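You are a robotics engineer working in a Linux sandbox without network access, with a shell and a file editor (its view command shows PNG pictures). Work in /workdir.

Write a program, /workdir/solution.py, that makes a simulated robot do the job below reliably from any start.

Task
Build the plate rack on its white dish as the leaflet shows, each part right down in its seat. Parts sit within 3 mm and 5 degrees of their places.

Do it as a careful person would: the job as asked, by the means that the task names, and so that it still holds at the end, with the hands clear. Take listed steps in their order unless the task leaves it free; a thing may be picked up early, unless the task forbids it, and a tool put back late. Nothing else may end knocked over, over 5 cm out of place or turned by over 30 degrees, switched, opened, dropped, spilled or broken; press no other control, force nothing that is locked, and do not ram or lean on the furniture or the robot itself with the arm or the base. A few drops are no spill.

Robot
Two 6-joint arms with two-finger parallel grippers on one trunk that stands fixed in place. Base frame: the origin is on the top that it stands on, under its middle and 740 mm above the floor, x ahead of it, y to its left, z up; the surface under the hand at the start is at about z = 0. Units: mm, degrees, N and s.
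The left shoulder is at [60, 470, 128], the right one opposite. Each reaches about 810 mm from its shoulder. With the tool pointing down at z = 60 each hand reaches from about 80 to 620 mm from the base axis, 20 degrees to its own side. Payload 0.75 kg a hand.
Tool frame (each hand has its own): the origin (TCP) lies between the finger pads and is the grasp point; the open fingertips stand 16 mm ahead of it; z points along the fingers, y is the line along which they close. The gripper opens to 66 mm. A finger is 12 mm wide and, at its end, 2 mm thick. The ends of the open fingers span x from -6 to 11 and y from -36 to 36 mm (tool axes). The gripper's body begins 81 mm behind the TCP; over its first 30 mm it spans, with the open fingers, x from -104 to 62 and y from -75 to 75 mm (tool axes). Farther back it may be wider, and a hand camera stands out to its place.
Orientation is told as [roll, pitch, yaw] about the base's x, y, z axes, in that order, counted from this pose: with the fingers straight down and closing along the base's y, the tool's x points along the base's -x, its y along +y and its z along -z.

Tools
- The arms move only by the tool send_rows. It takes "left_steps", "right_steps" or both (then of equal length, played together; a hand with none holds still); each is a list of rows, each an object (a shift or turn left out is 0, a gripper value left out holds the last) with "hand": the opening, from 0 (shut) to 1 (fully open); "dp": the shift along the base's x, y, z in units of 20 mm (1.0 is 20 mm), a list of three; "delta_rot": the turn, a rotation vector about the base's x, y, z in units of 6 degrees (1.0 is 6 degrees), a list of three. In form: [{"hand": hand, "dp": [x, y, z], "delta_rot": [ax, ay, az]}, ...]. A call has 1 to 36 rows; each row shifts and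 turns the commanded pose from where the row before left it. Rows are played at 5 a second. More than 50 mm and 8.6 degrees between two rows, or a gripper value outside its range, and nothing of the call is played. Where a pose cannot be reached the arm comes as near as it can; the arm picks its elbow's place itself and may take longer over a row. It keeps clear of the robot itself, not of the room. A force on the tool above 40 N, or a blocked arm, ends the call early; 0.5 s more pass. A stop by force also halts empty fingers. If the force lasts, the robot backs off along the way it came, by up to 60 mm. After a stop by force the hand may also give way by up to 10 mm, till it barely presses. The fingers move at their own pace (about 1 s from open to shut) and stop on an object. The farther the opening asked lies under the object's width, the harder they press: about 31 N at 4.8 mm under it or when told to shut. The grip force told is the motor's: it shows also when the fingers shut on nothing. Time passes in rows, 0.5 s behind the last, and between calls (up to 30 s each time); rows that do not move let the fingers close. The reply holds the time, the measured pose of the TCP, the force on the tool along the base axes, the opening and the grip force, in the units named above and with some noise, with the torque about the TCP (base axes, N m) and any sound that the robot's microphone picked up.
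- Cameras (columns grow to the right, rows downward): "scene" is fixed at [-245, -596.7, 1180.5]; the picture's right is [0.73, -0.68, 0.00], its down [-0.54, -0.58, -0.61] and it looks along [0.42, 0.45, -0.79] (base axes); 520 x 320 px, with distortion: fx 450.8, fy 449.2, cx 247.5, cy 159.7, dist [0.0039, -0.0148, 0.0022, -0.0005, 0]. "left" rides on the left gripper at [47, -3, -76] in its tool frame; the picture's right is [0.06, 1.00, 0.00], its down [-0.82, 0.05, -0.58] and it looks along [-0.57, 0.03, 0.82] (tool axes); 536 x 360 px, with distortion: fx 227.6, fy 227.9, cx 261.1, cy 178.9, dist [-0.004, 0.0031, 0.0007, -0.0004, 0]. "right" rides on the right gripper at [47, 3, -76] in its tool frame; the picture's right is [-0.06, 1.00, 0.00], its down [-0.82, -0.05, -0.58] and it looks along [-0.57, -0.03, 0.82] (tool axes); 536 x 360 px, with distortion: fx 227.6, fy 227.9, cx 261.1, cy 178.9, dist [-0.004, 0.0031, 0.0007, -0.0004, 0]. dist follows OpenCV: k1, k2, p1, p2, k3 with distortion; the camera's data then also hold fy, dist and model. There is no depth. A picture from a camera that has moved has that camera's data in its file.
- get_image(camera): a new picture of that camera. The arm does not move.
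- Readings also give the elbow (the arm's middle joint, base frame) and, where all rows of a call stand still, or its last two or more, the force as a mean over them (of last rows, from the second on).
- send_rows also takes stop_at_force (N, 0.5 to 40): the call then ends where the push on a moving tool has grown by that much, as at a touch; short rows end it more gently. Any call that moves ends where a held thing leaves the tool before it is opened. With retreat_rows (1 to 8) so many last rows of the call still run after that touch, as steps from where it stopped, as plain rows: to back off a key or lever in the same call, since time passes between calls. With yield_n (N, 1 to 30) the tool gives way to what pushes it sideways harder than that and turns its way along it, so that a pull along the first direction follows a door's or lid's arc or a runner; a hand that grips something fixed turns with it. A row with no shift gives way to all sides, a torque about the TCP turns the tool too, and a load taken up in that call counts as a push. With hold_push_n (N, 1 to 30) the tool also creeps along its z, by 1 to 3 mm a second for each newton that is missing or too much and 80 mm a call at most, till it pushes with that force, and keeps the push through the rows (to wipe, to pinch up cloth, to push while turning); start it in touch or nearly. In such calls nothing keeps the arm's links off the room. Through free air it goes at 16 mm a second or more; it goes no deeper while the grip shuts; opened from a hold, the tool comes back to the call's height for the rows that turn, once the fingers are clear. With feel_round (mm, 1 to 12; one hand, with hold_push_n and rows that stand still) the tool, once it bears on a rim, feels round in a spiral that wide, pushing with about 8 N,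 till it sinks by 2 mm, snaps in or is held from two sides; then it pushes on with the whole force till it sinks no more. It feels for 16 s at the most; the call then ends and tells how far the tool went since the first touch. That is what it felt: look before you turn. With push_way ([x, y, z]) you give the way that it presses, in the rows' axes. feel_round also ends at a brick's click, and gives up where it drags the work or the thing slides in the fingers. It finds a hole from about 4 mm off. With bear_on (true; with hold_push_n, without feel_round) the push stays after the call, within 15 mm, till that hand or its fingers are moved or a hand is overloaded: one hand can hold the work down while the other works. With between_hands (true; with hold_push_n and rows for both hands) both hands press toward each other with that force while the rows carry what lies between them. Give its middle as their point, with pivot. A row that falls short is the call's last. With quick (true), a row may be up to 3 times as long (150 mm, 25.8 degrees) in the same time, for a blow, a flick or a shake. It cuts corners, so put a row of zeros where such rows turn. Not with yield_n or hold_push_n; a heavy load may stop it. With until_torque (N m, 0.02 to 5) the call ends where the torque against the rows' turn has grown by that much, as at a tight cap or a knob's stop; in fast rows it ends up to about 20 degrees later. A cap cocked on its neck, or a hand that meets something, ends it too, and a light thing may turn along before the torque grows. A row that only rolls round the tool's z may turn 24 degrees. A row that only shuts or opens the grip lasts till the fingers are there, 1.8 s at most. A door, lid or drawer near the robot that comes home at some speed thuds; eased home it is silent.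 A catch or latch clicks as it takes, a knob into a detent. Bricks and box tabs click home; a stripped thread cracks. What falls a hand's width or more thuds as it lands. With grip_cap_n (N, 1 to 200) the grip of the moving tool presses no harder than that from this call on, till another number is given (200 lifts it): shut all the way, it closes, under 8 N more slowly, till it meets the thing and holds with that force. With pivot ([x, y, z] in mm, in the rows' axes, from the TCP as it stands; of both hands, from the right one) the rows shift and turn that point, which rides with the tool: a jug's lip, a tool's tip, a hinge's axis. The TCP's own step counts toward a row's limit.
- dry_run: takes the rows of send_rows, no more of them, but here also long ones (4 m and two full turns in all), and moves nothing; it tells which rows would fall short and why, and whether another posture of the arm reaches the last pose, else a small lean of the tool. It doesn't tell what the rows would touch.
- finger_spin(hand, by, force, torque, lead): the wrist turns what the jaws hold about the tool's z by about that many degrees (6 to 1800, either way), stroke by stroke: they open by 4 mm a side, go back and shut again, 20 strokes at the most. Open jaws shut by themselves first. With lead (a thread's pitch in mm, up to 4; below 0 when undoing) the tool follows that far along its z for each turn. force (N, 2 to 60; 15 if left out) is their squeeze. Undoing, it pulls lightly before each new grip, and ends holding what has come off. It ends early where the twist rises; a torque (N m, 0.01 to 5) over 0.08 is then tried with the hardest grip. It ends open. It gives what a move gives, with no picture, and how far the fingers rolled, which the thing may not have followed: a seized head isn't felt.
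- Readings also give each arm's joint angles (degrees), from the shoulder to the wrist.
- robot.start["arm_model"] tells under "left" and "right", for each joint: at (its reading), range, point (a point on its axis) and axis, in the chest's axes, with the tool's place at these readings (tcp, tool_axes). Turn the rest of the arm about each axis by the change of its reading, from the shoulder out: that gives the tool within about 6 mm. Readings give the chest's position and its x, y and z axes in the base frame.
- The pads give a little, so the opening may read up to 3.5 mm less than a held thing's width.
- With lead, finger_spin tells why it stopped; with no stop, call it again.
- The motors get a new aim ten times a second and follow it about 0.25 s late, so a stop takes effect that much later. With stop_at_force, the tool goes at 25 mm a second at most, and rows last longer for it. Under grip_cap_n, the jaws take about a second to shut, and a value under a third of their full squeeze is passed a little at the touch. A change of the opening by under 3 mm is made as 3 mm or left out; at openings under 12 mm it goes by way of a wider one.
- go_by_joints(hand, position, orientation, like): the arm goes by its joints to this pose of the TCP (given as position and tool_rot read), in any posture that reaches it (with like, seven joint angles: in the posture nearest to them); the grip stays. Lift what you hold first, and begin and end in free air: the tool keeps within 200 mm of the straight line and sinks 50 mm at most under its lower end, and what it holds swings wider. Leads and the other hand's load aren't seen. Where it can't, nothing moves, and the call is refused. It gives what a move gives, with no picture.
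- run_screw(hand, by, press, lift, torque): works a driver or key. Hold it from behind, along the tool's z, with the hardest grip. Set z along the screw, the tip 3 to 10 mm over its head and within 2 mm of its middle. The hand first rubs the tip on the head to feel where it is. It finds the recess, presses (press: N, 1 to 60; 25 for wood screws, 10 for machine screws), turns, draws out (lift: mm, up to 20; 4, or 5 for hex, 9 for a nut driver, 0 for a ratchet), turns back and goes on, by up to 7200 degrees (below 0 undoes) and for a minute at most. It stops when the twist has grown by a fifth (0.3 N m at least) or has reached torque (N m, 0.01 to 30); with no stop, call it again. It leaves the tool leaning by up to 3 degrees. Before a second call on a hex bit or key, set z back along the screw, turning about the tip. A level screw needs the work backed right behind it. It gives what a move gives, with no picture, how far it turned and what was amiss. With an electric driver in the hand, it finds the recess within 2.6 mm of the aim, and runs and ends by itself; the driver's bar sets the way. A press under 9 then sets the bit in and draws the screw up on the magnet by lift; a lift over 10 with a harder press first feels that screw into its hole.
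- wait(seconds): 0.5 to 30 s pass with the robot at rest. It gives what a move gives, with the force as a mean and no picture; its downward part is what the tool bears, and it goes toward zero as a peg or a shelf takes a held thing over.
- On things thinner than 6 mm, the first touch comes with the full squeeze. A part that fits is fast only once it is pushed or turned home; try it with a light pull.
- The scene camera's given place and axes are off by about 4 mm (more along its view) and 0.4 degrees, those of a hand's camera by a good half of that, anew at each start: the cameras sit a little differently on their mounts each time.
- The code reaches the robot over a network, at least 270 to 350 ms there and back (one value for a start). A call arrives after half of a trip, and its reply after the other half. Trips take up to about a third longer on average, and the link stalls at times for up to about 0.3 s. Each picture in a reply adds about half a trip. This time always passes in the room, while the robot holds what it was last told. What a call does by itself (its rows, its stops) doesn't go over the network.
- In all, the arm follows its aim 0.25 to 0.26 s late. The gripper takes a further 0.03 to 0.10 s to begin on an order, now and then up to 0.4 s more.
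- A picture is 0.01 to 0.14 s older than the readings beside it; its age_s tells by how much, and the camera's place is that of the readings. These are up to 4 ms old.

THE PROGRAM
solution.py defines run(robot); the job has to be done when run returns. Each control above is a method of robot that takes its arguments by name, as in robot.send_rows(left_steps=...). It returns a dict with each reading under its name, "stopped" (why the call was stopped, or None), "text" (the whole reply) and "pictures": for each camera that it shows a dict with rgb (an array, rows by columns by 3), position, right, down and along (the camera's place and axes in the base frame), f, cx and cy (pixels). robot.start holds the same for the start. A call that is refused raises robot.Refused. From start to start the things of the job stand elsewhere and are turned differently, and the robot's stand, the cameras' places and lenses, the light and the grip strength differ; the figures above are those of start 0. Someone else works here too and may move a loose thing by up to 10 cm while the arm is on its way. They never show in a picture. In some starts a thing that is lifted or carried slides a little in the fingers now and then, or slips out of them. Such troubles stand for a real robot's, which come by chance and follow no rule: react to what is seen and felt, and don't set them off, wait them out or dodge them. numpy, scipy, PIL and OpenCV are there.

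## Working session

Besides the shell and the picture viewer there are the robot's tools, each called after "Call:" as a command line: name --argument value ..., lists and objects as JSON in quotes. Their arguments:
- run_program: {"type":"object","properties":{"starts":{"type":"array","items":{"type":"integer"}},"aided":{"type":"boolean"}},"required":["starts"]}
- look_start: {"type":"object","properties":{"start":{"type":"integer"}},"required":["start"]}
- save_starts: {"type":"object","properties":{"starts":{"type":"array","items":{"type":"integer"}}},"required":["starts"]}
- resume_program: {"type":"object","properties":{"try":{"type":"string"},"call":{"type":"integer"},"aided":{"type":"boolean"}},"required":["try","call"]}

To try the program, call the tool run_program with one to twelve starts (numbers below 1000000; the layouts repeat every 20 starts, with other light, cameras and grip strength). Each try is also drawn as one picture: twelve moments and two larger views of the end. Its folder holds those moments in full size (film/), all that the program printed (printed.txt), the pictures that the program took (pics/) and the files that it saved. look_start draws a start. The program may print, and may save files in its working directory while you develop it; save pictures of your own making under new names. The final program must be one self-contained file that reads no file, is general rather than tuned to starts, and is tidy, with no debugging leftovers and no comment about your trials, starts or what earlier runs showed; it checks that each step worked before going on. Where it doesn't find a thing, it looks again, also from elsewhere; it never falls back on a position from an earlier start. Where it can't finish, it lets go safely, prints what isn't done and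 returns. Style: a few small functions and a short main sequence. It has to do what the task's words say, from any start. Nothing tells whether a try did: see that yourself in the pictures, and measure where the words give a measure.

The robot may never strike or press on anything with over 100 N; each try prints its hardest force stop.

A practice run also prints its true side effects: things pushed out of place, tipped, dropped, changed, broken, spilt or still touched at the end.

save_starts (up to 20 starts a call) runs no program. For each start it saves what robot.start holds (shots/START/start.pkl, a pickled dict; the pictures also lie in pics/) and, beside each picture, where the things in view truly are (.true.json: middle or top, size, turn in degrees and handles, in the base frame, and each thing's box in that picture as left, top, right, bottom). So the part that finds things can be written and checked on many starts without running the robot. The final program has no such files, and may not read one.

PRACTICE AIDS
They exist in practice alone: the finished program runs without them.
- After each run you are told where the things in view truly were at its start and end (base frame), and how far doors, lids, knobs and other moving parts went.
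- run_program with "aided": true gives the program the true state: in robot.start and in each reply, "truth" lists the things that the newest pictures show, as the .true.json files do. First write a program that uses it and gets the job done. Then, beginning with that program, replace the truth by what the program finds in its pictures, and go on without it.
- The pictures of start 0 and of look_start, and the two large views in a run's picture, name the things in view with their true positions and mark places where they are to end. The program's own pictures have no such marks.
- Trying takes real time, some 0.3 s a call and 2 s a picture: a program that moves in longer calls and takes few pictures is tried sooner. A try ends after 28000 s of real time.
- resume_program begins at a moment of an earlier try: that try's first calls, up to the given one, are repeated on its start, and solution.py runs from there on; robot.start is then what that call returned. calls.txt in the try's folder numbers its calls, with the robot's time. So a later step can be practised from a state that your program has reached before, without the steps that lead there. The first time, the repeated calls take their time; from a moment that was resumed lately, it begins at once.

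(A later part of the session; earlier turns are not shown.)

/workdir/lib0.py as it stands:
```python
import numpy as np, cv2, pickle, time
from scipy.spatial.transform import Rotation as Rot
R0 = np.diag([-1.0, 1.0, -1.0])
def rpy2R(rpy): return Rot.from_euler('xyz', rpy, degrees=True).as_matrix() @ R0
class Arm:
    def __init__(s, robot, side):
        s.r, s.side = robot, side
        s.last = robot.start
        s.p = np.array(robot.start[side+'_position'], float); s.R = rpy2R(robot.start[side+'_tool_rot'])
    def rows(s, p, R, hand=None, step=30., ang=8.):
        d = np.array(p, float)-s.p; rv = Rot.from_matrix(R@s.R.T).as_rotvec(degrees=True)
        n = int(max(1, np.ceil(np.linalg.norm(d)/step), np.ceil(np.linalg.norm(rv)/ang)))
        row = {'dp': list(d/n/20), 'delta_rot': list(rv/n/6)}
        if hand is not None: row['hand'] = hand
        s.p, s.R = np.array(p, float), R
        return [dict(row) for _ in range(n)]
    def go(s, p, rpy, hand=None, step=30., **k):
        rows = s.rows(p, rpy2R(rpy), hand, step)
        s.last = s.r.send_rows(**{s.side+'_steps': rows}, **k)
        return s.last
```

Call:
run_program --starts '[3]' --aided true

```text
start 3: the program ran to its end; ended at 16 s after 15 calls; force stops 0; side effects: none; picture: runs/003_start3/film.png
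truly, at the start (base frame, mm): cross bar middle [421.0, 314.0, 36.0], turned -90.0 degrees; cross bar middle [476.0, 314.0, 36.0], turned -90.0 degrees; long rail middle [446.0, -1.0, 34.0], turned -90.0 degrees; long rail middle [492.0, -1.0, 34.0], turned -90.0 degrees; plate hoop middle [291.0, 404.0, 69.0], turned -90.0 degrees; plate hoop middle [291.0, 368.0, 69.0], turned -90.0 degrees; plate hoop middle [291.0, 332.0, 69.0], turned -90.0 degrees; plate hoop middle [291.0, 296.0, 69.0], turned -90.0 degrees; plate hoop middle [291.0, 260.0, 69.0], turned -90.0 degrees; plate hoop middle [291.0, 224.0, 69.0], turned -90.0 degrees; glass peg middle [451.0, -239.0, 75.0], turned -90.0 degrees; glass peg middle [451.0, -287.0, 75.0], turned -90.0 degrees; glass peg middle [451.0, -335.0, 75.0], turned -90.0 degrees; glass peg middle [451.0, -383.0, 75.0], turned -90.0 degrees; cutlery cup middle [259.0, -250.0, 59.0], turned 112.0 degrees; cup divider middle [299.0, -366.0, 66.0], turned -90.0 degrees
truly, at the end (base frame, mm): cross bar middle [421.0, 314.0, 36.0], turned -90.0 degrees; cross bar middle [476.0, 314.0, 36.0], turned -90.0 degrees; long rail middle [446.0, -1.0, 34.0], turned -90.0 degrees; long rail middle [492.0, -1.0, 34.0], turned -90.0 degrees; plate hoop middle [291.0, 404.0, 69.0], turned -90.0 degrees; plate hoop middle [291.0, 368.0, 69.0], turned -90.0 degrees; plate hoop middle [291.0, 332.0, 69.0], turned -90.0 degrees; plate hoop middle [291.0, 296.0, 69.0], turned -90.0 degrees; plate hoop middle [291.0, 260.0, 69.0], turned -90.0 degrees; plate hoop middle [291.0, 224.0, 69.0], turned -90.0 degrees; glass peg middle [451.0, -239.0, 75.0], turned -90.0 degrees; glass peg middle [451.0, -287.0, 75.0], turned -90.0 degrees;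 glass peg middle [451.0, -335.0, 75.0], turned -90.0 degrees; glass peg middle [451.0, -383.0, 75.0], turned -90.0 degrees; cutlery cup middle [259.0, -250.0, 59.0], turned 112.0 degrees; cup divider middle [299.0, -366.0, 66.0], turned -90.0 degrees
5, 325.4, 283.2] [-0.2, -0.3, 0.1] [1.4, -1.9, 1.2] None [] 1.9
clock: 1.9
left_position: [253.5, 325.4, 283.2]
left_tool_rot: [-0.2, -0.3, 0.1]
left_ft_force: [1.4, -1.9, 1.2]
left_ft_torque: [-0.12, -0.08, 0.0]
left_opening: 66.0
left_finger_force: 0.0
left_joint angles: [36.8, -21.5, 0.0, 101.1, 0.0, 100.0, 36.8]
left_elbow: [16.0, 502.9, 429.0]
right_position: [329.9, -124.0, 248.1]
right_tool_rot: [-0.8, 0.5, 0.3]
right_ft_force: [-0.6, -1.3, -2.3]
right_ft_torque: [0.02, -0.09, -0.01]
right_opening: 66.0
right_finger_force: 0.0
right_joint angles: [52.1, 17.4, 0.0, 62.8, -0.1, 100.8, 51.8]
right_elbow: [150.0, -354.1, 396.9]
left joints allow a turn about the tool's z of: [210.0, -130.0]
chest position: [0.1, 0.1, 128.0]
chest axes: [[1.0, 0.0, 0.0], [0.0, 1.0, 0.0], [0.0, 0.0, 1.0]]
dict_keys(['stopped', 'text', 'clock', 'left_position', 'left_tool_rot', 'left_ft_force', 'left_ft_torque', 'left_opening', 'left_finger_force', 'left_joint angles', 'left_elbow', 'right_position', 'right_tool_rot', 'right_ft_force', 'right_ft_torque', 'right_opening', 'right_finger_force', 'right_joint angles', 'right_elbow', "left joints allow a turn about the tool's z of", 'chest position', 'chest axes', 'truth', 'pictures'])
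1.964071273803711
R cmd [380. -20. 260.] got [378.9, -20.2, 255.1] [-0.6, -19.6, 0.6] [-1.9, -3.6, -0.2] None [] 3.6
1.2048404216766357 dict_keys(['stopped', 'text', 'taken', 'truth', 'pictures'])
R cmd [450. -60. 260.] got [417.7, -44.8, 257.2] [-0.5, -19.9, 0.2] [-1.3, -1.4, -0.1] None [] 5.2
1.115311861038208 dict_keys(['stopped', 'text', 'taken', 'truth', 'pictures'])
R cmd [450.  60. 260.] got [417.7, -43.7, 257.6] [-0.3, -20.0, 0.3] [1.3, -0.9, 0.1] None [] 6.7
0.9214098453521729 dict_keys(['stopped', 'text', 'taken', 'truth', 'pictures'])
R cmd [450. -60. 170.] got [418.1, -162.1, 163.9] [-0.5, -14.4, 0.4] [3.2, 3.7, 1.5] None [] 9.1
1.0799202919006348 dict_keys(['stopped', 'text', 'taken', 'truth', 'pictures'])
R cmd [450.  60. 170.] got [416.1, -45.0, 166.6] [0.2, -14.8, 0.5] [-3.6, -5.3, -2.1] None [] 11.1
1.4900507926940918 dict_keys(['stopped', 'text', 'taken', 'truth', 'pictures'])
R cmd [450.   0. 140.] got [419.7, -103.6, 130.5] [-0.5, -9.4, 0.1] [3.2, 3.5, -0.7] None [] 13.0
1.0048191547393799 dict_keys(['stopped', 'text', 'taken', 'truth', 'pictures'])
R cmd [330.   0. 200.] got [300.4, -104.1, 189.7] [-1.1, 20.5, -0.7] [0.4, -0.5, -1.9] None [] 15.3
0.9932427406311035 dict_keys(['stopped', 'text', 'taken', 'truth', 'pictures'])
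```

```bash
cd /workdir; ls runs/003_start3 runs/003_start3/*/; cat runs/003_start3/calls.txt; python -c "
import pickle
L=pickle.load(open('runs/003_start3/log.pkl','rb'))
print(L[0]['text'],L[0]['taken'],L[0]['truth'][:2] if isinstance(L[0]['truth'],list) else L[0]['truth'])
"
```

```text
runs/003_start3:
calls.txt
film
film.png
log.pkl
pics
printed.txt
solution.py

runs/003_start3/film/:
00_0s.png
01_0s.png
02_5s.png
03_5s.png
04_5s.png
05_5s.png
06_11s.png
07_11s.png
08_11s.png
09_11s.png
10_16s.png
11_16s.png

runs/003_start3/pics/:
000_left.json
000_left.png
000_right.json
000_right.png
000_scene.json
000_scene.png
003_right.json
003_right.png
006_right.json
006_right.png
008_right.json
008_right.png
010_right.json
010_right.png
013_right.json
013_right.png
015_right.json
015_right.png
017_right.json
017_right.png
1 1.9 s send_rows
2 3.6 s send_rows
3 3.9 s get_image
4 5.2 s send_rows
5 5.5 s get_image
6 6.7 s send_rows
7 7.0 s get_image
8 9.1 s send_rows
9 9.4 s get_image
10 11.1 s send_rows
11 11.4 s get_image
12 13.0 s send_rows
13 13.2 s get_image
14 15.3 s send_rows
15 15.6 s get_image
taken  [{'name': 'cross bar', 'centre': [421.0, 314.0, 36.0], 'size': [190.0, 18.0, 40.0], 'yaw': -90.0, 'tilt': 0, 'foot_top_z': [16.0, 56.0]}, {'name': 'cross bar', 'centre': [476.0, 314.0, 36.0], 'size': [190.0, 18.0, 40.0], 'yaw': -90.0, 'tilt': 0, 'foot_top_z': [16.0, 56.0]}]
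```

View /workdir/runs/003_start3/film.png

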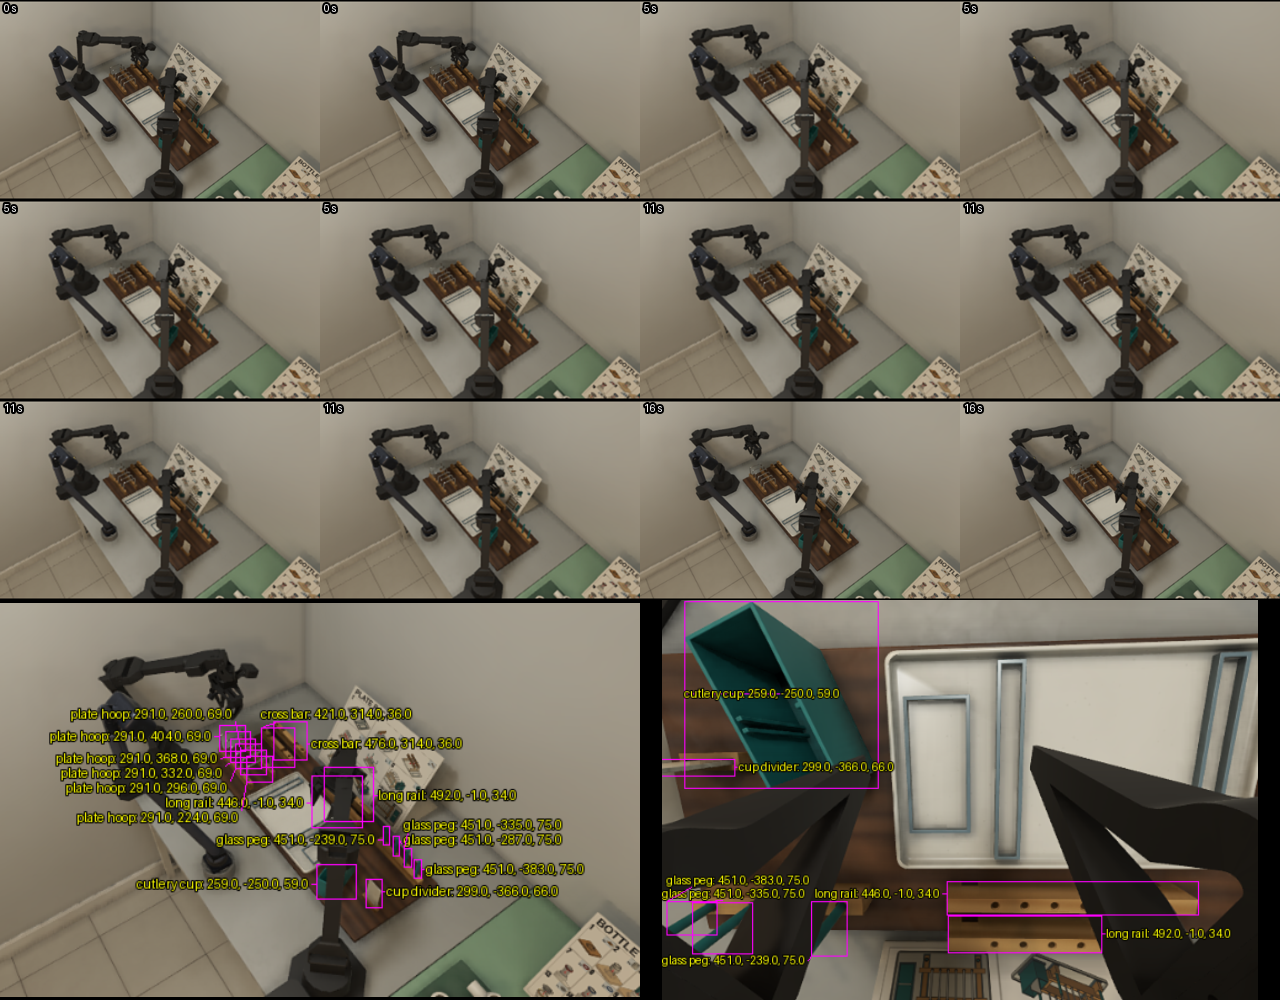

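```bash
cd /workdir; python -c "
import pickle,cv2,numpy as np
L=pickle.load(open('runs/003_start3/log.pkl','rb'))
ims=[cv2.resize(L[i]['pictures']['right']['rgb'][::-1,::-1,::-1],None,fx=1.8,fy=1.8,interpolation=cv2.INTER_CUBIC) for i in [0,1,4,5]]
cv2.imwrite('v/a.png',np.vstack([np.hstack(ims[:2]),np.hstack(ims[2:])]))
"
```

```text
(no output)
```

View /workdir/v/a.png

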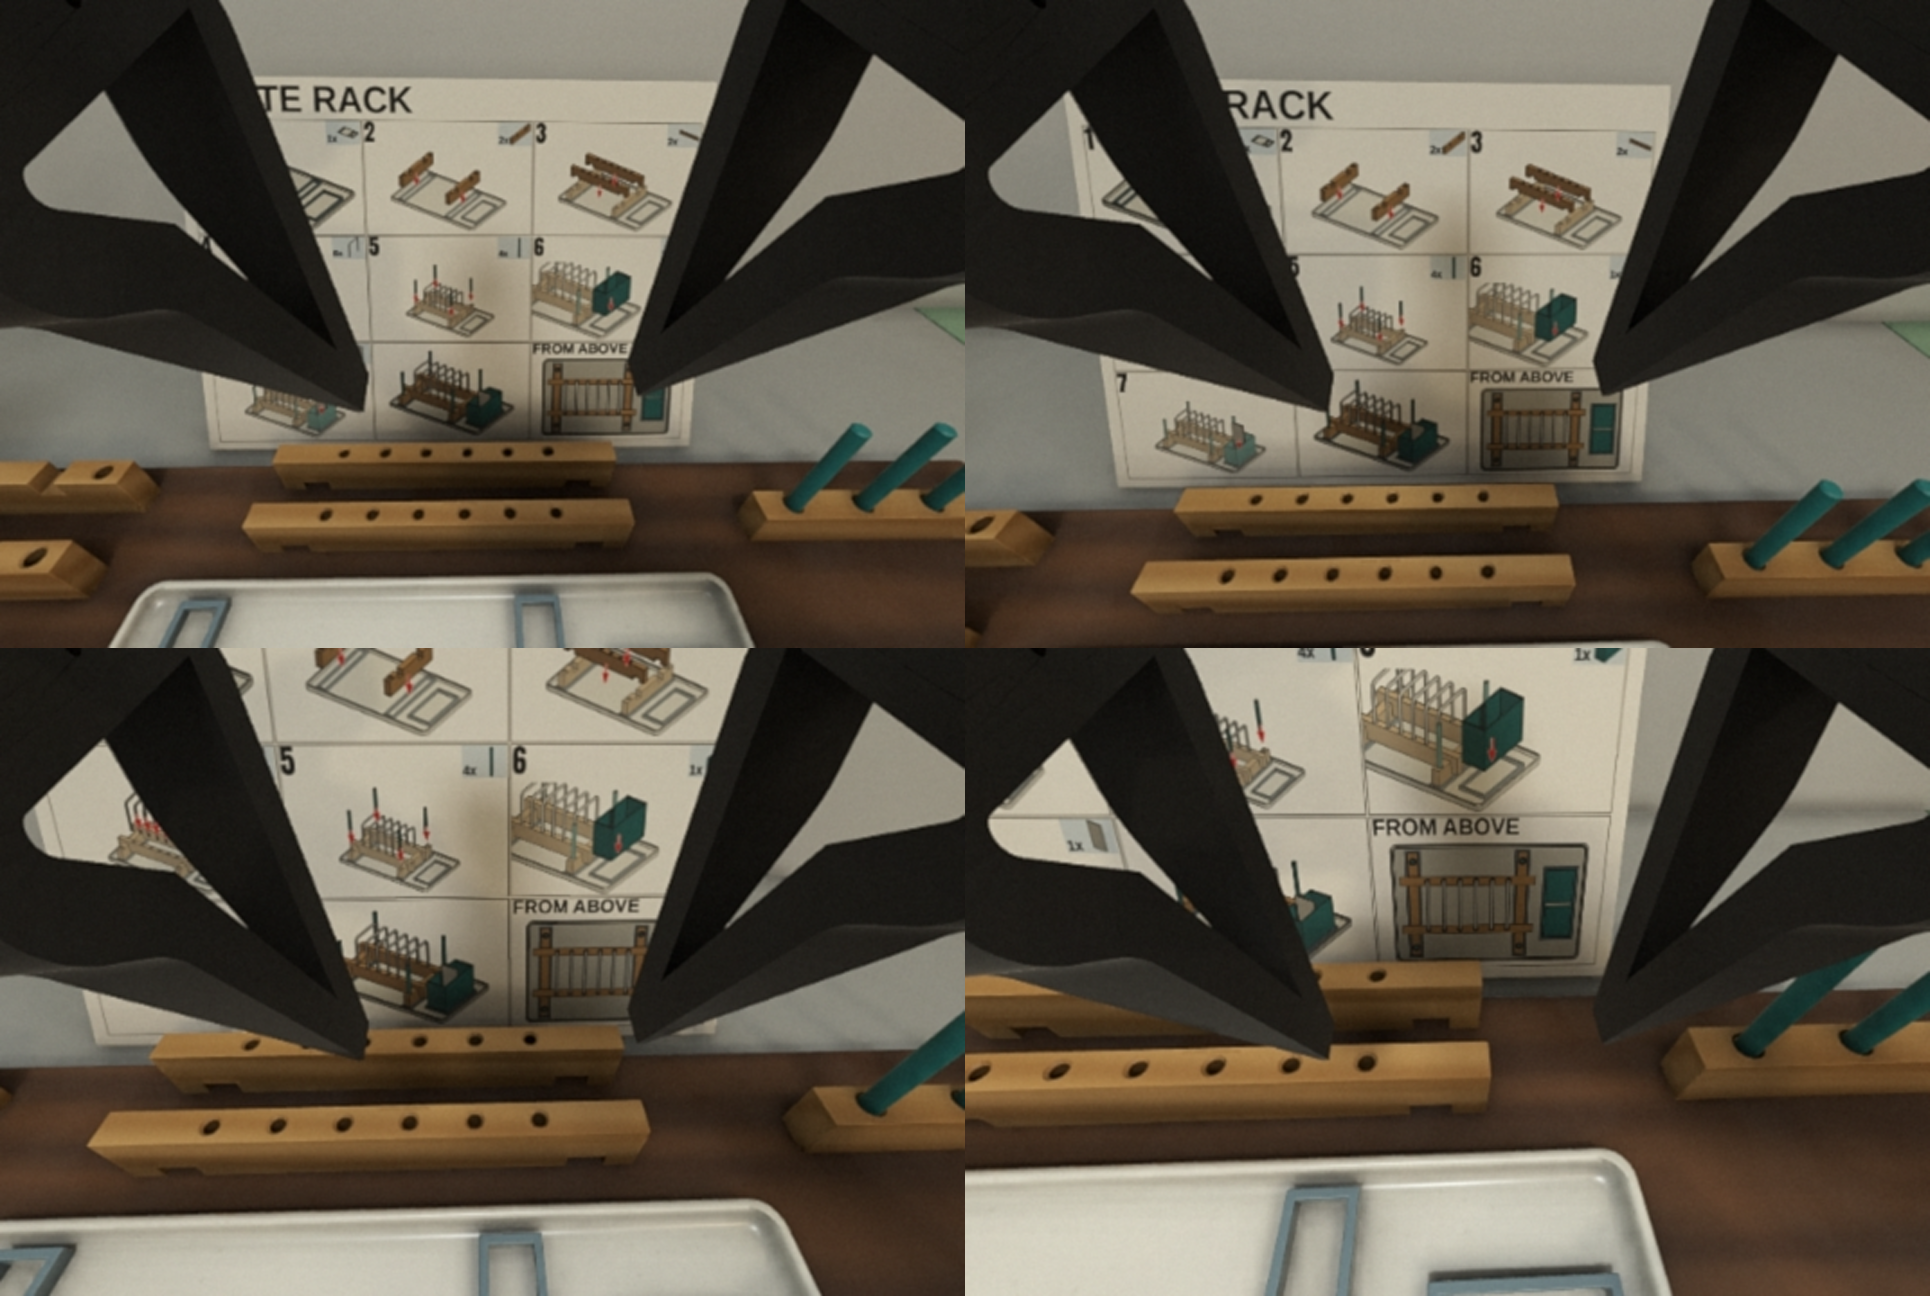

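```bash
cd /workdir; cat lib0.py > solution.py; cat >> solution.py <<'EOF'
LOG=[]
def run(robot):
    L,Rr=Arm(robot,'left'),Arm(robot,'right')
    def show(a,tag):
        r=a.last
        e=np.array(r[a.side+'_position'])-a.p
        print(tag,'cmd',a.p.round(1),'err',e.round(1),r[a.side+'_tool_rot'],r[a.side+'_ft_force'],r[a.side+'_joint angles'],r['stopped'],r['clock'])
    t=time.time()
    L.go([300,80,170],[0,0,0]); show(L,'L')
    for i in range(2):
        L.go([300,80,170],[0,0,0]); show(L,'same')
    for i in range(1,9):
        L.go([300+i,80,170],[0,0,0]); show(L,'x+')
    for i in range(1,9):
        L.go([308-i,80,170],[0,0,0]); show(L,'x-')
    for i in range(1,7):
        L.go([300,80,170+2*i],[0,0,0]); show(L,'z+')
    for i in range(1,7):
        L.go([300,80,182-2*i],[0,0,0]); show(L,'z-')
    def dither(a,amp,n=8):
        rows=[];prev=np.zeros(3)
        for i in range(n+1):
            off=np.array(amp,float)*(-1)**i*(1-i/n)
            rows+= [{'dp':list((off-prev)/20)}];prev=off
        a.last=robot.send_rows(**{a.side+'_steps':rows})
    for p in ([320,60,170],[280,100,150],[300,80,190],[300,80,170]):
        L.go(p,[0,0,0]);show(L,'mv')
        dither(L,[8,8,8]);show(L,'dith')
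    print(time.time()-t)
    d=robot.dry_run(left_steps=[{'dp':[5,-5,0]}]);print(d)
EOF
```

```text
(no output)
```

Call:
run_program --starts '[3]'

```text
start 3: the program ran to its end; ended at 47 s after 40 calls; force stops 0; side effects: none; picture: runs/004_start3/film.png
truly, at the start (base frame, mm): cross bar middle [421.0, 314.0, 36.0], turned -90.0 degrees; cross bar middle [476.0, 314.0, 36.0], turned -90.0 degrees; long rail middle [446.0, -1.0, 34.0], turned -90.0 degrees; long rail middle [492.0, -1.0, 34.0], turned -90.0 degrees; plate hoop middle [291.0, 404.0, 69.0], turned -90.0 degrees; plate hoop middle [291.0, 368.0, 69.0], turned -90.0 degrees; plate hoop middle [291.0, 332.0, 69.0], turned -90.0 degrees; plate hoop middle [291.0, 296.0, 69.0], turned -90.0 degrees; plate hoop middle [291.0, 260.0, 69.0], turned -90.0 degrees; plate hoop middle [291.0, 224.0, 69.0], turned -90.0 degrees; glass peg middle [451.0, -239.0, 75.0], turned -90.0 degrees; glass peg middle [451.0, -287.0, 75.0], turned -90.0 degrees; glass peg middle [451.0, -335.0, 75.0], turned -90.0 degrees; glass peg middle [451.0, -383.0, 75.0], turned -90.0 degrees; cutlery cup middle [259.0, -250.0, 59.0], turned 112.0 degrees; cup divider middle [299.0, -366.0, 66.0], turned -90.0 degrees
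truly, at the end (base frame, mm): cross bar middle [421.0, 314.0, 36.0], turned -90.0 degrees; cross bar middle [476.0, 314.0, 36.0], turned -90.0 degrees; long rail middle [446.0, -1.0, 34.0], turned -90.0 degrees; long rail middle [492.0, -1.0, 34.0], turned -90.0 degrees; plate hoop middle [291.0, 404.0, 69.0], turned -90.0 degrees; plate hoop middle [291.0, 368.0, 69.0], turned -90.0 degrees; plate hoop middle [291.0, 332.0, 69.0], turned -90.0 degrees; plate hoop middle [291.0, 296.0, 69.0], turned -90.0 degrees; plate hoop middle [291.0, 260.0, 69.0], turned -90.0 degrees; plate hoop middle [291.0, 224.0, 69.0], turned -90.0 degrees; glass peg middle [451.0, -239.0, 75.0], turned -90.0 degrees; glass peg middle [451.0, -287.0, 75.0], turned -90.0 degrees; glass peg middle [451.0, -335.0, 75.0], turned -90.0 degrees; glass peg middle [451.0, -383.0, 75.0], turned -90.0 degrees; cutlery cup middle [259.0, -250.0, 59.0], turned 112.0 degrees; cup divider middle [299.0, -366.0, 66.0], turned -90.0 degrees
one 25.1
z+ cmd [300.  80. 182.] err [-0.4  1.1 -9.3] [1.1, 0.3, 0.2] [-1.0, 0.8, -0.4] [58.5, 20.6, 0.0, 72.4, -0.3, 88.2, 58.6] None 26.1
z- cmd [300.  80. 180.] err [-0.4  1.  -7.1] [1.1, 0.3, 0.2] [1.4, -1.4, 0.2] [58.5, 20.6, 0.0, 72.3, -0.3, 88.2, 58.6] None 27.1
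z- cmd [300.  80. 178.] err [-0.3  0.9 -5. ] [1.0, 0.3, 0.2] [0.1, 0.0, 0.1] [58.5, 20.6, 0.0, 72.3, -0.3, 88.1, 58.6] None 28.1
z- cmd [300.  80. 176.] err [ 0.4  0.1 -3.8] [0.8, 0.1, 0.2] [1.9, -3.7, 1.5] [58.5, 20.6, 0.0, 72.5, -0.3, 87.7, 58.6] None 29.1
z- cmd [300.  80. 174.] err [ 0.4 -0.1 -3.8] [0.7, 0.1, 0.2] [2.5, -2.8, 1.2] [58.5, 20.5, 0.0, 72.9, -0.3, 87.2, 58.6] None 30.1
z- cmd [300.  80. 172.] err [ 0.5 -0.1 -2.8] [0.7, 0.1, 0.2] [1.2, -1.8, -0.4] [58.5, 20.5, 0.0, 73.2, -0.3, 87.0, 58.6] None 31.1
z- cmd [300.  80. 170.] err [ 0.5 -0.5 -1.9] [0.6, 0.0, 0.2] [1.2, -2.6, 0.9] [58.5, 20.5, 0.0, 73.3, -0.3, 86.6, 58.6] None 32.1
mv cmd [320.  60. 170.] err [-3.4  0.7  0.1] [0.3, -0.2, 0.1] [-2.0, 2.6, -0.8] [58.0, 25.6, 0.0, 64.9, -0.3, 89.6, 58.1] None 33.1
dith cmd [320.  60. 170.] err [ 0.1  1.6 -0.3] [0.1, -0.3, 0.1] [0.6, -0.4, 0.5] [57.6, 25.8, 0.0, 64.8, -0.3, 89.4, 57.6] None 35.7
mv cmd [280. 100. 150.] err [ 2.4 -0.5 -4.1] [0.9, 0.2, 0.0] [2.4, -3.8, 0.3] [59.2, 16.1, 0.0, 84.4, -0.3, 80.5, 59.2] None 37.0
dith cmd [280. 100. 150.] err [-0.1  0.2 -3.8] [0.6, 0.0, 0.0] [2.0, -3.1, 0.7] [59.4, 15.5, 0.0, 85.2, -0.3, 79.9, 59.4] None 39.6
mv cmd [300.  80. 190.] err [-1.3  4.4  0.2] [0.1, -0.3, 0.0] [-2.6, 2.7, -1.1] [58.3, 18.8, 0.0, 71.7, -0.2, 89.4, 58.4] None 40.8
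dith cmd [300.  80. 190.] err [-0.8  1.6 -1.1] [0.1, -0.3, 0.1] [-2.0, 3.3, 0.0] [58.5, 19.5, 0.0, 71.0, -0.2, 89.6, 58.6] None 43.4
mv cmd [300.  80. 170.] err [-0.8  1.4  1.6] [0.0, -0.3, 0.1] [-0.5, -1.1, 1.3] [58.5, 19.5, 0.0, 74.2, -0.2, 86.2, 58.6] None 44.4
dith cmd [300.  80. 170.] err [-1.8  1.  -0.2] [0.2, -0.2, 0.0] [-1.2, 2.7, -0.1] [58.6, 19.7, 0.0, 74.3, -0.2, 86.1, 58.6] None 47.0
47.39330697059631
{'stopped': None, 'text': 'left hand would fall short: row 1 (row 1: the arm is stretched; short by 40.0 mm and 0.0 degrees; no clear posture reaches the last pose from here; it does with the tool turned by [-30.0, 0.0, 0.0] degrees about the base axes)', 'left hand would fall short': 'row 1 (row 1: the arm is stretched; short by 40.0 mm and 0.0 degrees; no clear posture reaches the last pose from here; it does with the tool turned by [-30.0, 0.0, 0.0] degrees about the base axes)', 'pictures': {}}
```

```bash
cd /workdir; cat $(ls -d runs/* | tail -1)/printed.txt | cut -c1-600
```

```text
L cmd [300.  80. 170.] err [-1.2  2.   0. ] [0.6, 0.0, 0.0] [-1.9, 2.3, -0.8] [58.5, 19.9, 0.0, 73.9, -0.3, 86.7, 58.5] None 1.9
same cmd [300.  80. 170.] err [-0.8  1.5  0.3] [0.5, 0.0, 0.1] [-1.9, 3.0, -1.2] [58.5, 20.0, 0.0, 73.7, -0.3, 86.7, 58.5] None 2.9
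same cmd [300.  80. 170.] err [-0.9  0.9  0.5] [0.5, -0.1, 0.1] [-2.4, 3.5, -0.1] [58.5, 20.0, 0.0, 73.7, -0.3, 86.7, 58.5] None 3.9
x+ cmd [301.  80. 170.] err [-1.6  0.5  0.5] [0.4, -0.1, 0.1] [-0.9, 1.4, 0.4] [58.5, 20.0, 0.0, 73.7, -0.3, 86.6, 58.5] None 4.9
x+ cmd [302.  80. 170.] err [-2.3  0.5 -0.1] [0.4, -0.1, 0.1] [-2.2, 2.9, -0.6] [58.5, 20.1, 0.0, 73.6, -0.3, 86.6, 58.5] None 5.9
x+ cmd [303.  80. 170.] err [-2.5  1.   0. ] [0.4, -0.1, 0.1] [-1.9, 2.9, 1.0] [58.4, 20.1, 0.0, 73.6, -0.3, 86.6, 58.5] None 6.9
x+ cmd [304.  80. 170.] err [-2.6  1.3  0.2] [0.4, -0.1, 0.1] [-1.8, 3.2, 0.0] [58.3, 20.1, 0.0, 73.6, -0.3, 86.6, 58.4] None 7.9
x+ cmd [305.  80. 170.] err [-2.8  1.7  0. ] [0.4, -0.1, 0.1] [-2.4, 2.0, -1.8] [58.2, 20.1, 0.0, 73.5, -0.3, 86.6, 58.3] None 8.9
x+ cmd [306.  80. 170.] err [-2.7  1.3 -0.3] [0.3, -0.1, 0.1] [-1.9, 3.7, -1.1] [58.1, 20.3, 0.0, 73.3, -0.3, 86.6, 58.1] None 10.1
x+ cmd [307.  80. 170.] err [-2.2  0.9  0.2] [0.2, -0.2, 0.1] [-2.3, 4.2, -1.8] [58.0, 20.5, 0.0, 73.0, -0.3, 86.6, 58.0] None 11.1
x+ cmd [308.  80. 170.] err [-2.3  0.5  0.5] [0.2, -0.2, 0.1] [-2.4, 3.4, -2.0] [57.9, 20.6, 0.0, 72.7, -0.3, 86.8, 57.9] None 12.1
x- cmd [307.  80. 170.] err [-1.2  0.4  0.3] [0.3, -0.2, 0.1] [-2.4, 2.5, 0.0] [57.9, 20.7, 0.0, 72.7, -0.3, 86.8, 57.9] None 13.1
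x- cmd [306.  80. 170.] err [-0.2  0.4  0.3] [0.3, -0.2, 0.2] [-0.7, 0.4, -0.3] [57.9, 20.7, 0.0, 72.7, -0.3, 86.8, 58.0] None 14.1
x- cmd [305.  80. 170.] err [0.5 0.1 0.2] [0.3, -0.2, 0.2] [1.2, -1.2, 1.4] [57.9, 20.7, 0.0, 72.7, -0.3, 86.7, 58.1] None 15.1
x- cmd [304.  80. 170.] err [ 0.4  0.3 -1.3] [0.4, -0.1, 0.2] [0.9, -2.5, 0.8] [58.0, 20.7, 0.0, 73.0, -0.3, 86.6, 58.2] None 16.1
x- cmd [303.  80. 170.] err [ 0.3  0.2 -2.1] [0.5, 0.0, 0.2] [2.0, -2.7, 0.6] [58.1, 20.7, 0.0, 73.1, -0.3, 86.6, 58.3] None 17.1
x- cmd [302.  80. 170.] err [-0.2 -0.5 -2.2] [0.5, 0.0, 0.2] [1.1, -3.1, 0.4] [58.3, 20.7, 0.0, 73.1, -0.3, 86.6, 58.5] None 18.1
x- cmd [301.  80. 170.] err [ 0.1 -0.5 -2.9] [0.6, 0.0, 0.2] [1.4, -2.3, 0.4] [58.4, 20.7, 0.0, 73.3, -0.3, 86.6, 58.6] None 19.1
x- cmd [300.  80. 170.] err [ 0.7  0.2 -4.9] [0.8, 0.1, 0.2] [1.4, -2.3, 0.8] [58.4, 20.7, 0.0, 73.7, -0.3, 86.4, 58.6] None 20.1
z+ cmd [300.  80. 172.] err [ 0.5  0.2 -6.8] [0.8, 0.1, 0.2] [0.2, -0.5, -0.6] [58.5, 20.7, 0.0, 73.7, -0.3, 86.4, 58.6] None 21.1
z+ cmd [300.  80. 174.] err [ 0.1  0.7 -8.6] [1.0, 0.2, 0.2] [0.1, 0.9, -1.6] [58.5, 20.6, 0.0, 73.7, -0.3, 86.7, 58.6] None 22.1
z+ cmd [300.  80. 176.] err [ 0.1  1.1 -9.5] [1.0, 0.3, 0.2] [-0.1, 1.1, -1.1] [58.5, 20.6, 0.0, 73.5, -0.3, 86.9, 58.6] None 23.1
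z+ cmd [300.  80. 178.] err [ 0.1  0.8 -8.8] [1.0, 0.2, 0.2] [0.2, 0.9, -2.4] [58.5, 20.6, 0.0, 73.0, -0.3, 87.4, 58.6] None 24.1
z+ cmd [300.  80. 180.] err [ 0.1  0.5 -8.3] [1.0, 0.2, 0.2] [-0.7, 0.4, -1.2] [58.5, 20.6, 0.0, 72.5, -0.3, 87.8, 58.6] None 25.1
z+ cmd [300.  80. 182.] err [-0.4  1.1 -9.3] [1.1, 0.3, 0.2] [-1.0, 0.8, -0.4] [58.5, 20.6, 0.0, 72.4, -0.3, 88.2, 58.6] None 26.1
z- cmd [300.  80. 180.] err [-0.4  1.  -7.1] [1.1, 0.3, 0.2] [1.4, -1.4, 0.2] [58.5, 20.6, 0.0, 72.3, -0.3, 88.2, 58.6] None 27.1
z- cmd [300.  80. 178.] err [-0.3  0.9 -5. ] [1.0, 0.3, 0.2] [0.1, 0.0, 0.1] [58.5, 20.6, 0.0, 72.3, -0.3, 88.1, 58.6] None 28.1
z- cmd [300.  80. 176.] err [ 0.4  0.1 -3.8] [0.8, 0.1, 0.2] [1.9, -3.7, 1.5] [58.5, 20.6, 0.0, 72.5, -0.3, 87.7, 58.6] None 29.1
z- cmd [300.  80. 174.] err [ 0.4 -0.1 -3.8] [0.7, 0.1, 0.2] [2.5, -2.8, 1.2] [58.5, 20.5, 0.0, 72.9, -0.3, 87.2, 58.6] None 30.1
z- cmd [300.  80. 172.] err [ 0.5 -0.1 -2.8] [0.7, 0.1, 0.2] [1.2, -1.8, -0.4] [58.5, 20.5, 0.0, 73.2, -0.3, 87.0, 58.6] None 31.1
z- cmd [300.  80. 170.] err [ 0.5 -0.5 -1.9] [0.6, 0.0, 0.2] [1.2, -2.6, 0.9] [58.5, 20.5, 0.0, 73.3, -0.3, 86.6, 58.6] None 32.1
mv cmd [320.  60. 170.] err [-3.4  0.7  0.1] [0.3, -0.2, 0.1] [-2.0, 2.6, -0.8] [58.0, 25.6, 0.0, 64.9, -0.3, 89.6, 58.1] None 33.1
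dith cmd [320.  60. 170.] err [ 0.1  1.6 -0.3] [0.1, -0.3, 0.1] [0.6, -0.4, 0.5] [57.6, 25.8, 0.0, 64.8, -0.3, 89.4, 57.6] None 35.7
mv cmd [280. 100. 150.] err [ 2.4 -0.5 -4.1] [0.9, 0.2, 0.0] [2.4, -3.8, 0.3] [59.2, 16.1, 0.0, 84.4, -0.3, 80.5, 59.2] None 37.0
dith cmd [280. 100. 150.] err [-0.1  0.2 -3.8] [0.6, 0.0, 0.0] [2.0, -3.1, 0.7] [59.4, 15.5, 0.0, 85.2, -0.3, 79.9, 59.4] None 39.6
mv cmd [300.  80. 190.] err [-1.3  4.4  0.2] [0.1, -0.3, 0.0] [-2.6, 2.7, -1.1] [58.3, 18.8, 0.0, 71.7, -0.2, 89.4, 58.4] None 40.8
dith cmd [300.  80. 190.] err [-0.8  1.6 -1.1] [0.1, -0.3, 0.1] [-2.0, 3.3, 0.0] [58.5, 19.5, 0.0, 71.0, -0.2, 89.6, 58.6] None 43.4
mv cmd [300.  80. 170.] err [-0.8  1.4  1.6] [0.0, -0.3, 0.1] [-0.5, -1.1, 1.3] [58.5, 19.5, 0.0, 74.2, -0.2, 86.2, 58.6] None 44.4
dith cmd [300.  80. 170.] err [-1.8  1.  -0.2] [0.2, -0.2, 0.0] [-1.2, 2.7, -0.1] [58.6, 19.7, 0.0, 74.3, -0.2, 86.1, 58.6] None 47.0
47.39330697059631
{'stopped': None, 'text': 'left hand would fall short: row 1 (row 1: the arm is stretched; short by 40.0 mm and 0.0 degrees; no clear posture reaches the last pose from here; it does with the tool turned by [-30.0, 0.0, 0.0] degrees about the base axes)', 'left hand would fall short': 'row 1 (row 1: the arm is stretched; short by 40.0 mm and 0.0 degrees; no clear posture reaches the last pose from here; it does with the tool turned by [-30.0, 0.0, 0.0] degrees about the base axes)', 'pictures': {}}
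```

```bash
cd /workdir; cat > lib1.py <<'EOF'
import numpy as np, cv2, pickle, time
from scipy.spatial.transform import Rotation as Rot
R0 = np.diag([-1.0, 1.0, -1.0])
def pose(p=(0,0,0), R=None):
    T=np.eye(4); T[:3,3]=p
    if R is not None: T[:3,:3]=R
    return T
def rpy2R(rpy): return Rot.from_euler('xyz', rpy, degrees=True).as_matrix() @ R0
def tool(p,rpy): return pose(p,rpy2R(rpy))
def rv2R(v): return cv2.Rodrigues(np.asarray(v,float))[0]
def R2rv(R): return Rot.from_matrix(R).as_rotvec()
J6=[0,1,3,4,5,6]
class Kin:
    def __init__(s,start,side):
        m=start['arm_model'][side]
        s.q0=np.radians(np.array(m['at'])[J6]); s.lim=np.radians(np.array(m['range'])[J6])
        c=np.array(start['chest position'])
        s.pt=np.array(m['point'])[J6]+c; s.ax=np.array(m['axis'])[J6]; s.ax/=np.linalg.norm(s.ax,axis=1)[:,None]
        u,_,vt=np.linalg.svd(np.array(m['tool_axes']).T)
        s.T0=pose(np.array(m['tcp'])+c,u@vt)
    def fk(s,q,jac=False):
        T=np.eye(4);A=[];P=[]
        for i in range(6):
            A.append(T[:3,:3]@s.ax[i]);P.append(T[:3,:3]@s.pt[i]+T[:3,3])
            R=rv2R(s.ax[i]*(q[i]-s.q0[i]));T=T@pose(s.pt[i]-R@s.pt[i],R)
        T=T@s.T0
        if not jac: return T
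        A=np.array(A);P=np.array(P)
        return T,np.vstack([np.cross(A,T[:3,3]-P).T,A.T]),P
    def ik(s,T,q):
        q=np.array(q,float);W=np.array([1,1,1,200,200,200.])
        for _ in range(60):
            F,J,_=s.fk(q,True)
            e=np.r_[T[:3,3]-F[:3,3],R2rv(T[:3,:3]@F[:3,:3].T)]*W
            if np.linalg.norm(e)<1e-3: break
            J=J*W[:,None]
            d=np.linalg.solve(J.T@J+np.eye(6)*4,J.T@e)
            q=np.clip(q+d*min(1,.3/np.abs(d).max()),s.lim[:,0],s.lim[:,1])
        return q,np.linalg.norm(e)
class Arm:
    def __init__(s, robot, side):
        s.r, s.side = robot, side
        s.last = robot.start; s.kin=Kin(robot.start,side)
        s.cmd = s.read()
    def read(s): return tool(s.last[s.side+'_position'],s.last[s.side+'_tool_rot'])
    def q(s): return np.radians(np.array(s.last[s.side+'_joint angles'])[J6])
    def rows(s, T, hand=None, step=35., ang=8.):
        d = T[:3,3]-s.cmd[:3,3]; rv = np.degrees(R2rv(T[:3,:3]@s.cmd[:3,:3].T))
        n = int(max(1, np.ceil(np.linalg.norm(d)/step), np.ceil(np.linalg.norm(rv)/ang)))
        row = {'dp': list(d/n/20), 'delta_rot': list(rv/n/6)}
        if hand is not None: row['hand'] = hand
        s.cmd=T.copy()
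        return [dict(row) for _ in range(n)]
    def go(s, T, hand=None, step=35., **k):
        rows = s.rows(T, hand, step)
        s.last = s.r.send_rows(**{s.side+'_steps': rows}, **k)
        return s.last
EOF
cat > poses.py <<'EOF'
LP=[([300,120,200],[0,20,0]),([300,60,150],[0,15,0]),([330,100,110],[0,0,0]),([260,40,110],[0,0,0]),([300,-20,130],[-30,0,0]),([300,130,120],[-20,25,-30]),
([300,60,150],[-20,15,-60]),([330,110,130],[0,20,-90]),([330,110,160],[0,20,0]),([440,60,130],[-25,10,0]),([420,200,190],[0,20,0]),([450,300,170],[0,25,0]),([430,320,130],[0,10,-90]),([420,360,190],[0,15,-60]),
([300,330,200],[0,20,0]),([291,404,165],[-25,0,0]),([291,260,165],[-25,0,0]),([280,330,200],[0,20,-80]),([250,300,250],[0,0,0])]
RP=[([300,-100,200],[0,20,0]),([300,-60,150],[0,15,0]),([320,-110,100],[0,5,0]),([260,-40,110],[0,0,0]),([300,20,130],[30,0,0]),([300,-100,160],[20,25,30]),
([300,-60,160],[20,15,60]),([330,-110,160],[0,20,90]),([330,-110,160],[0,20,0]),([440,-70,130],[25,10,0]),([460,-60,110],[30,0,0]),([420,-200,200],[0,20,0]),([450,-300,180],[0,10,0]),([430,-320,190],[0,10,80]),
([300,-330,200],[0,25,0]),([299,-366,160],[0,10,90]),([280,-250,170],[0,25,20]),([260,-250,150],[0,15,90]),([250,-300,250],[0,0,0])]
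EOF
python -c "
from lib1 import *
from poses import *
st=pickle.load(open('shots/3/start.pkl','rb'))
L=pickle.load(open('runs/003_start3/log.pkl','rb'))
for side,PP in (('left',LP),('right',RP)):
    k=Kin(st,side);q=k.q0
    print(k.fk(q).round(3), st[side+'_position'])
    for p,r in PP:
        q,e=k.ik(tool(p,r),q);print(p,r,np.degrees(q).round(0),round(e,1))
k=Kin(st,'left')
print(k.fk(np.radians([36.8, -21.5, 101.1, 0.0, 100.0, 36.8]))[:3,3],[253.5, 325.4, 283.2])
print(k.fk(np.radians([58.5, 19.9, 73.9, -0.3, 86.7, 58.5]))[:3,3],[298.8, 82, 170])
"
```

```text
[[-1.000e+00  3.000e-03 -1.100e-02  3.636e+02]
 [ 3.000e-03  1.000e+00  1.100e-02  2.054e+02]
 [ 1.100e-02  1.100e-02 -1.000e+00  2.243e+02]
 [ 0.000e+00  0.000e+00  0.000e+00  1.000e+00]] [363.5, 205.4, 224.5]
[300, 120, 200] [0, 20, 0] [ 49.  22.  68.  15. 104.  51.] 0.0
[300, 60, 150] [0, 15, 0] [55. 31. 62. 12. 96. 55.] 0.0
[330, 100, 110] [0, 0, 0] [54. 22. 82.  0. 76. 54.] 0.0
[260, 40, 110] [0, 0, 0] [65. 25. 77.  0. 78. 65.] 0.0
[300, -20, 130] [-30, 0, 0] [58. 22. 83. 20. 50. 49.] 0.0
[300, 130, 120] [-20, 25, -30] [43. 25. 81. 25. 93. 15.] 0.0
[300, 60, 150] [-20, 15, -60] [ 52.  37.  53.  19. 107.  -2.] 0.0
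[330, 110, 130] [0, 20, -90] [ 58.  32.  65. -11. 100. -33.] 0.0
[330, 110, 160] [0, 20, 0] [ 47.  28.  65.  15. 101.  48.] 0.0
[440, 60, 130] [-25, 10, 0] [38. 36. 59. 26. 78. 37.] 0.0
[420, 200, 190] [0, 20, 0] [ 32.  31.  54.  11. 112.  35.] 0.0
[450, 300, 170] [0, 25, 0] [ 20.  31.  60.   9. 113.  21.] 0.0
[430, 320, 130] [0, 10, -90] [ 27.  13.  93.  -9.  79. -61.] 0.0
[420, 360, 190] [0, 15, -60] [ 22.  11.  84.  -9.  97. -38.] 0.0
[300, 330, 200] [0, 20, 0] [ 24.  -3. 102.   8. 100.  25.] 0.0
[291, 404, 165] [-25, 0, 0] [ -5. -22. 128.  26.  77. -11.] 0.0
[291, 260, 165] [-25, 0, 0] [ 29. -16. 123.  25.  63.  19.] 0.0
[280, 330, 200] [0, 20, -80] [ 42.  -8. 107. -12.  97. -38.] 0.0
[250, 300, 250] [0, 0, 0] [ 42. -20. 106.   0.  94.  42.] 0.0
[[-1.000e+00 -5.000e-03 -7.000e-03  3.302e+02]
 [-4.000e-03  1.000e+00 -1.200e-02 -1.235e+02]
 [ 7.000e-03 -1.200e-02 -1.000e+00  2.480e+02]
 [ 0.000e+00  0.000e+00  0.000e+00  1.000e+00]] [330.2, -123.6, 248.0]
[300, -100, 200] [0, 20, 0] [ 50.  25.  62.  16. 105.  53.] 0.0
[300, -60, 150] [0, 15, 0] [55. 30. 62. 12. 96. 55.] 0.0
[320, -110, 100] [0, 5, 0] [52. 22. 85.  4. 77. 51.] 0.0
[260, -40, 110] [0, 0, 0] [65. 25. 77.  0. 78. 65.] 0.0
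[300, 20, 130] [30, 0, 0] [58. 22. 83. 20. 50. 49.] 0.0
[300, -100, 160] [20, 25, 30] [ 46.  28.  69.  26. 101.  21.] 0.0
[300, -60, 160] [20, 15, 60] [ 52.  37.  51.  19. 109.  -2.] 0.0
[330, -110, 160] [0, 20, 90] [ 58.  31.  60. -11. 106. -34.] 0.0
[330, -110, 160] [0, 20, 0] [ 47.  28.  65.  15. 101.  48.] 0.0
[440, -70, 130] [25, 10, 0] [37. 35. 61. 26. 77. 35.] 0.0
[460, -60, 110] [30, 0, 0] [38. 33. 69. 27. 61. 28.] 0.0
[420, -200, 200] [0, 20, 0] [ 32.  32.  51.  11. 114.  35.] 0.0
[450, -300, 180] [0, 10, 0] [22. 20. 73.  4. 97. 22.] 0.0
[430, -320, 190] [0, 10, 80] [ 26.  12.  83.  -8.  92. -54.] 0.0
[300, -330, 200] [0, 25, 0] [ 23.  -0. 100.  10. 104.  24.] 0.0
[299, -366, 160] [0, 10, 90] [ 30. -14. 119.  -9.  80. -58.] 0.0
[280, -250, 170] [0, 25, 20] [ 40.   7.  96.   8. 101.  20.] 0.0
[260, -250, 150] [0, 15, 90] [ 54.  -2. 109.  -9.  85. -35.] 0.0
[250, -300, 250] [0, 0, 0] [ 42. -20. 106.   0.  94.  42.] 0.0
[253.82103463 325.22745646 283.43698131] [253.5, 325.4, 283.2]
[299.13570475  82.12270362 170.26536375] [298.8, 82, 170]
```

```bash
cd /workdir; cat lib1.py poses.py > solution.py; cat >> solution.py <<'EOF'
LOG=[]
def run(robot):
    L,Rr=Arm(robot,'left'),Arm(robot,'right')
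    LOG.append(robot.start)
    def snap(a):
        r=robot.get_image(camera=a.side)
        LOG.append(dict(side=a.side,cmd=a.cmd.copy(),reply=a.last,pic=r['pictures'][a.side]))
    Rr.go(tool([250,-300,260],[0,0,0]))
    for a,PP in ((L,LP),(Rr,RP)):
        for i,(p,r) in enumerate(PP):
            a.go(tool(p,r),hand=[1,1,.3,1,0,1][i%6])
            a.last=robot.wait(seconds=.5)
            snap(a)
    LOG.append(robot.get_image(camera='scene'))
    pickle.dump(LOG,open('log.pkl','wb'))
EOF
```

```text
(no output)
```

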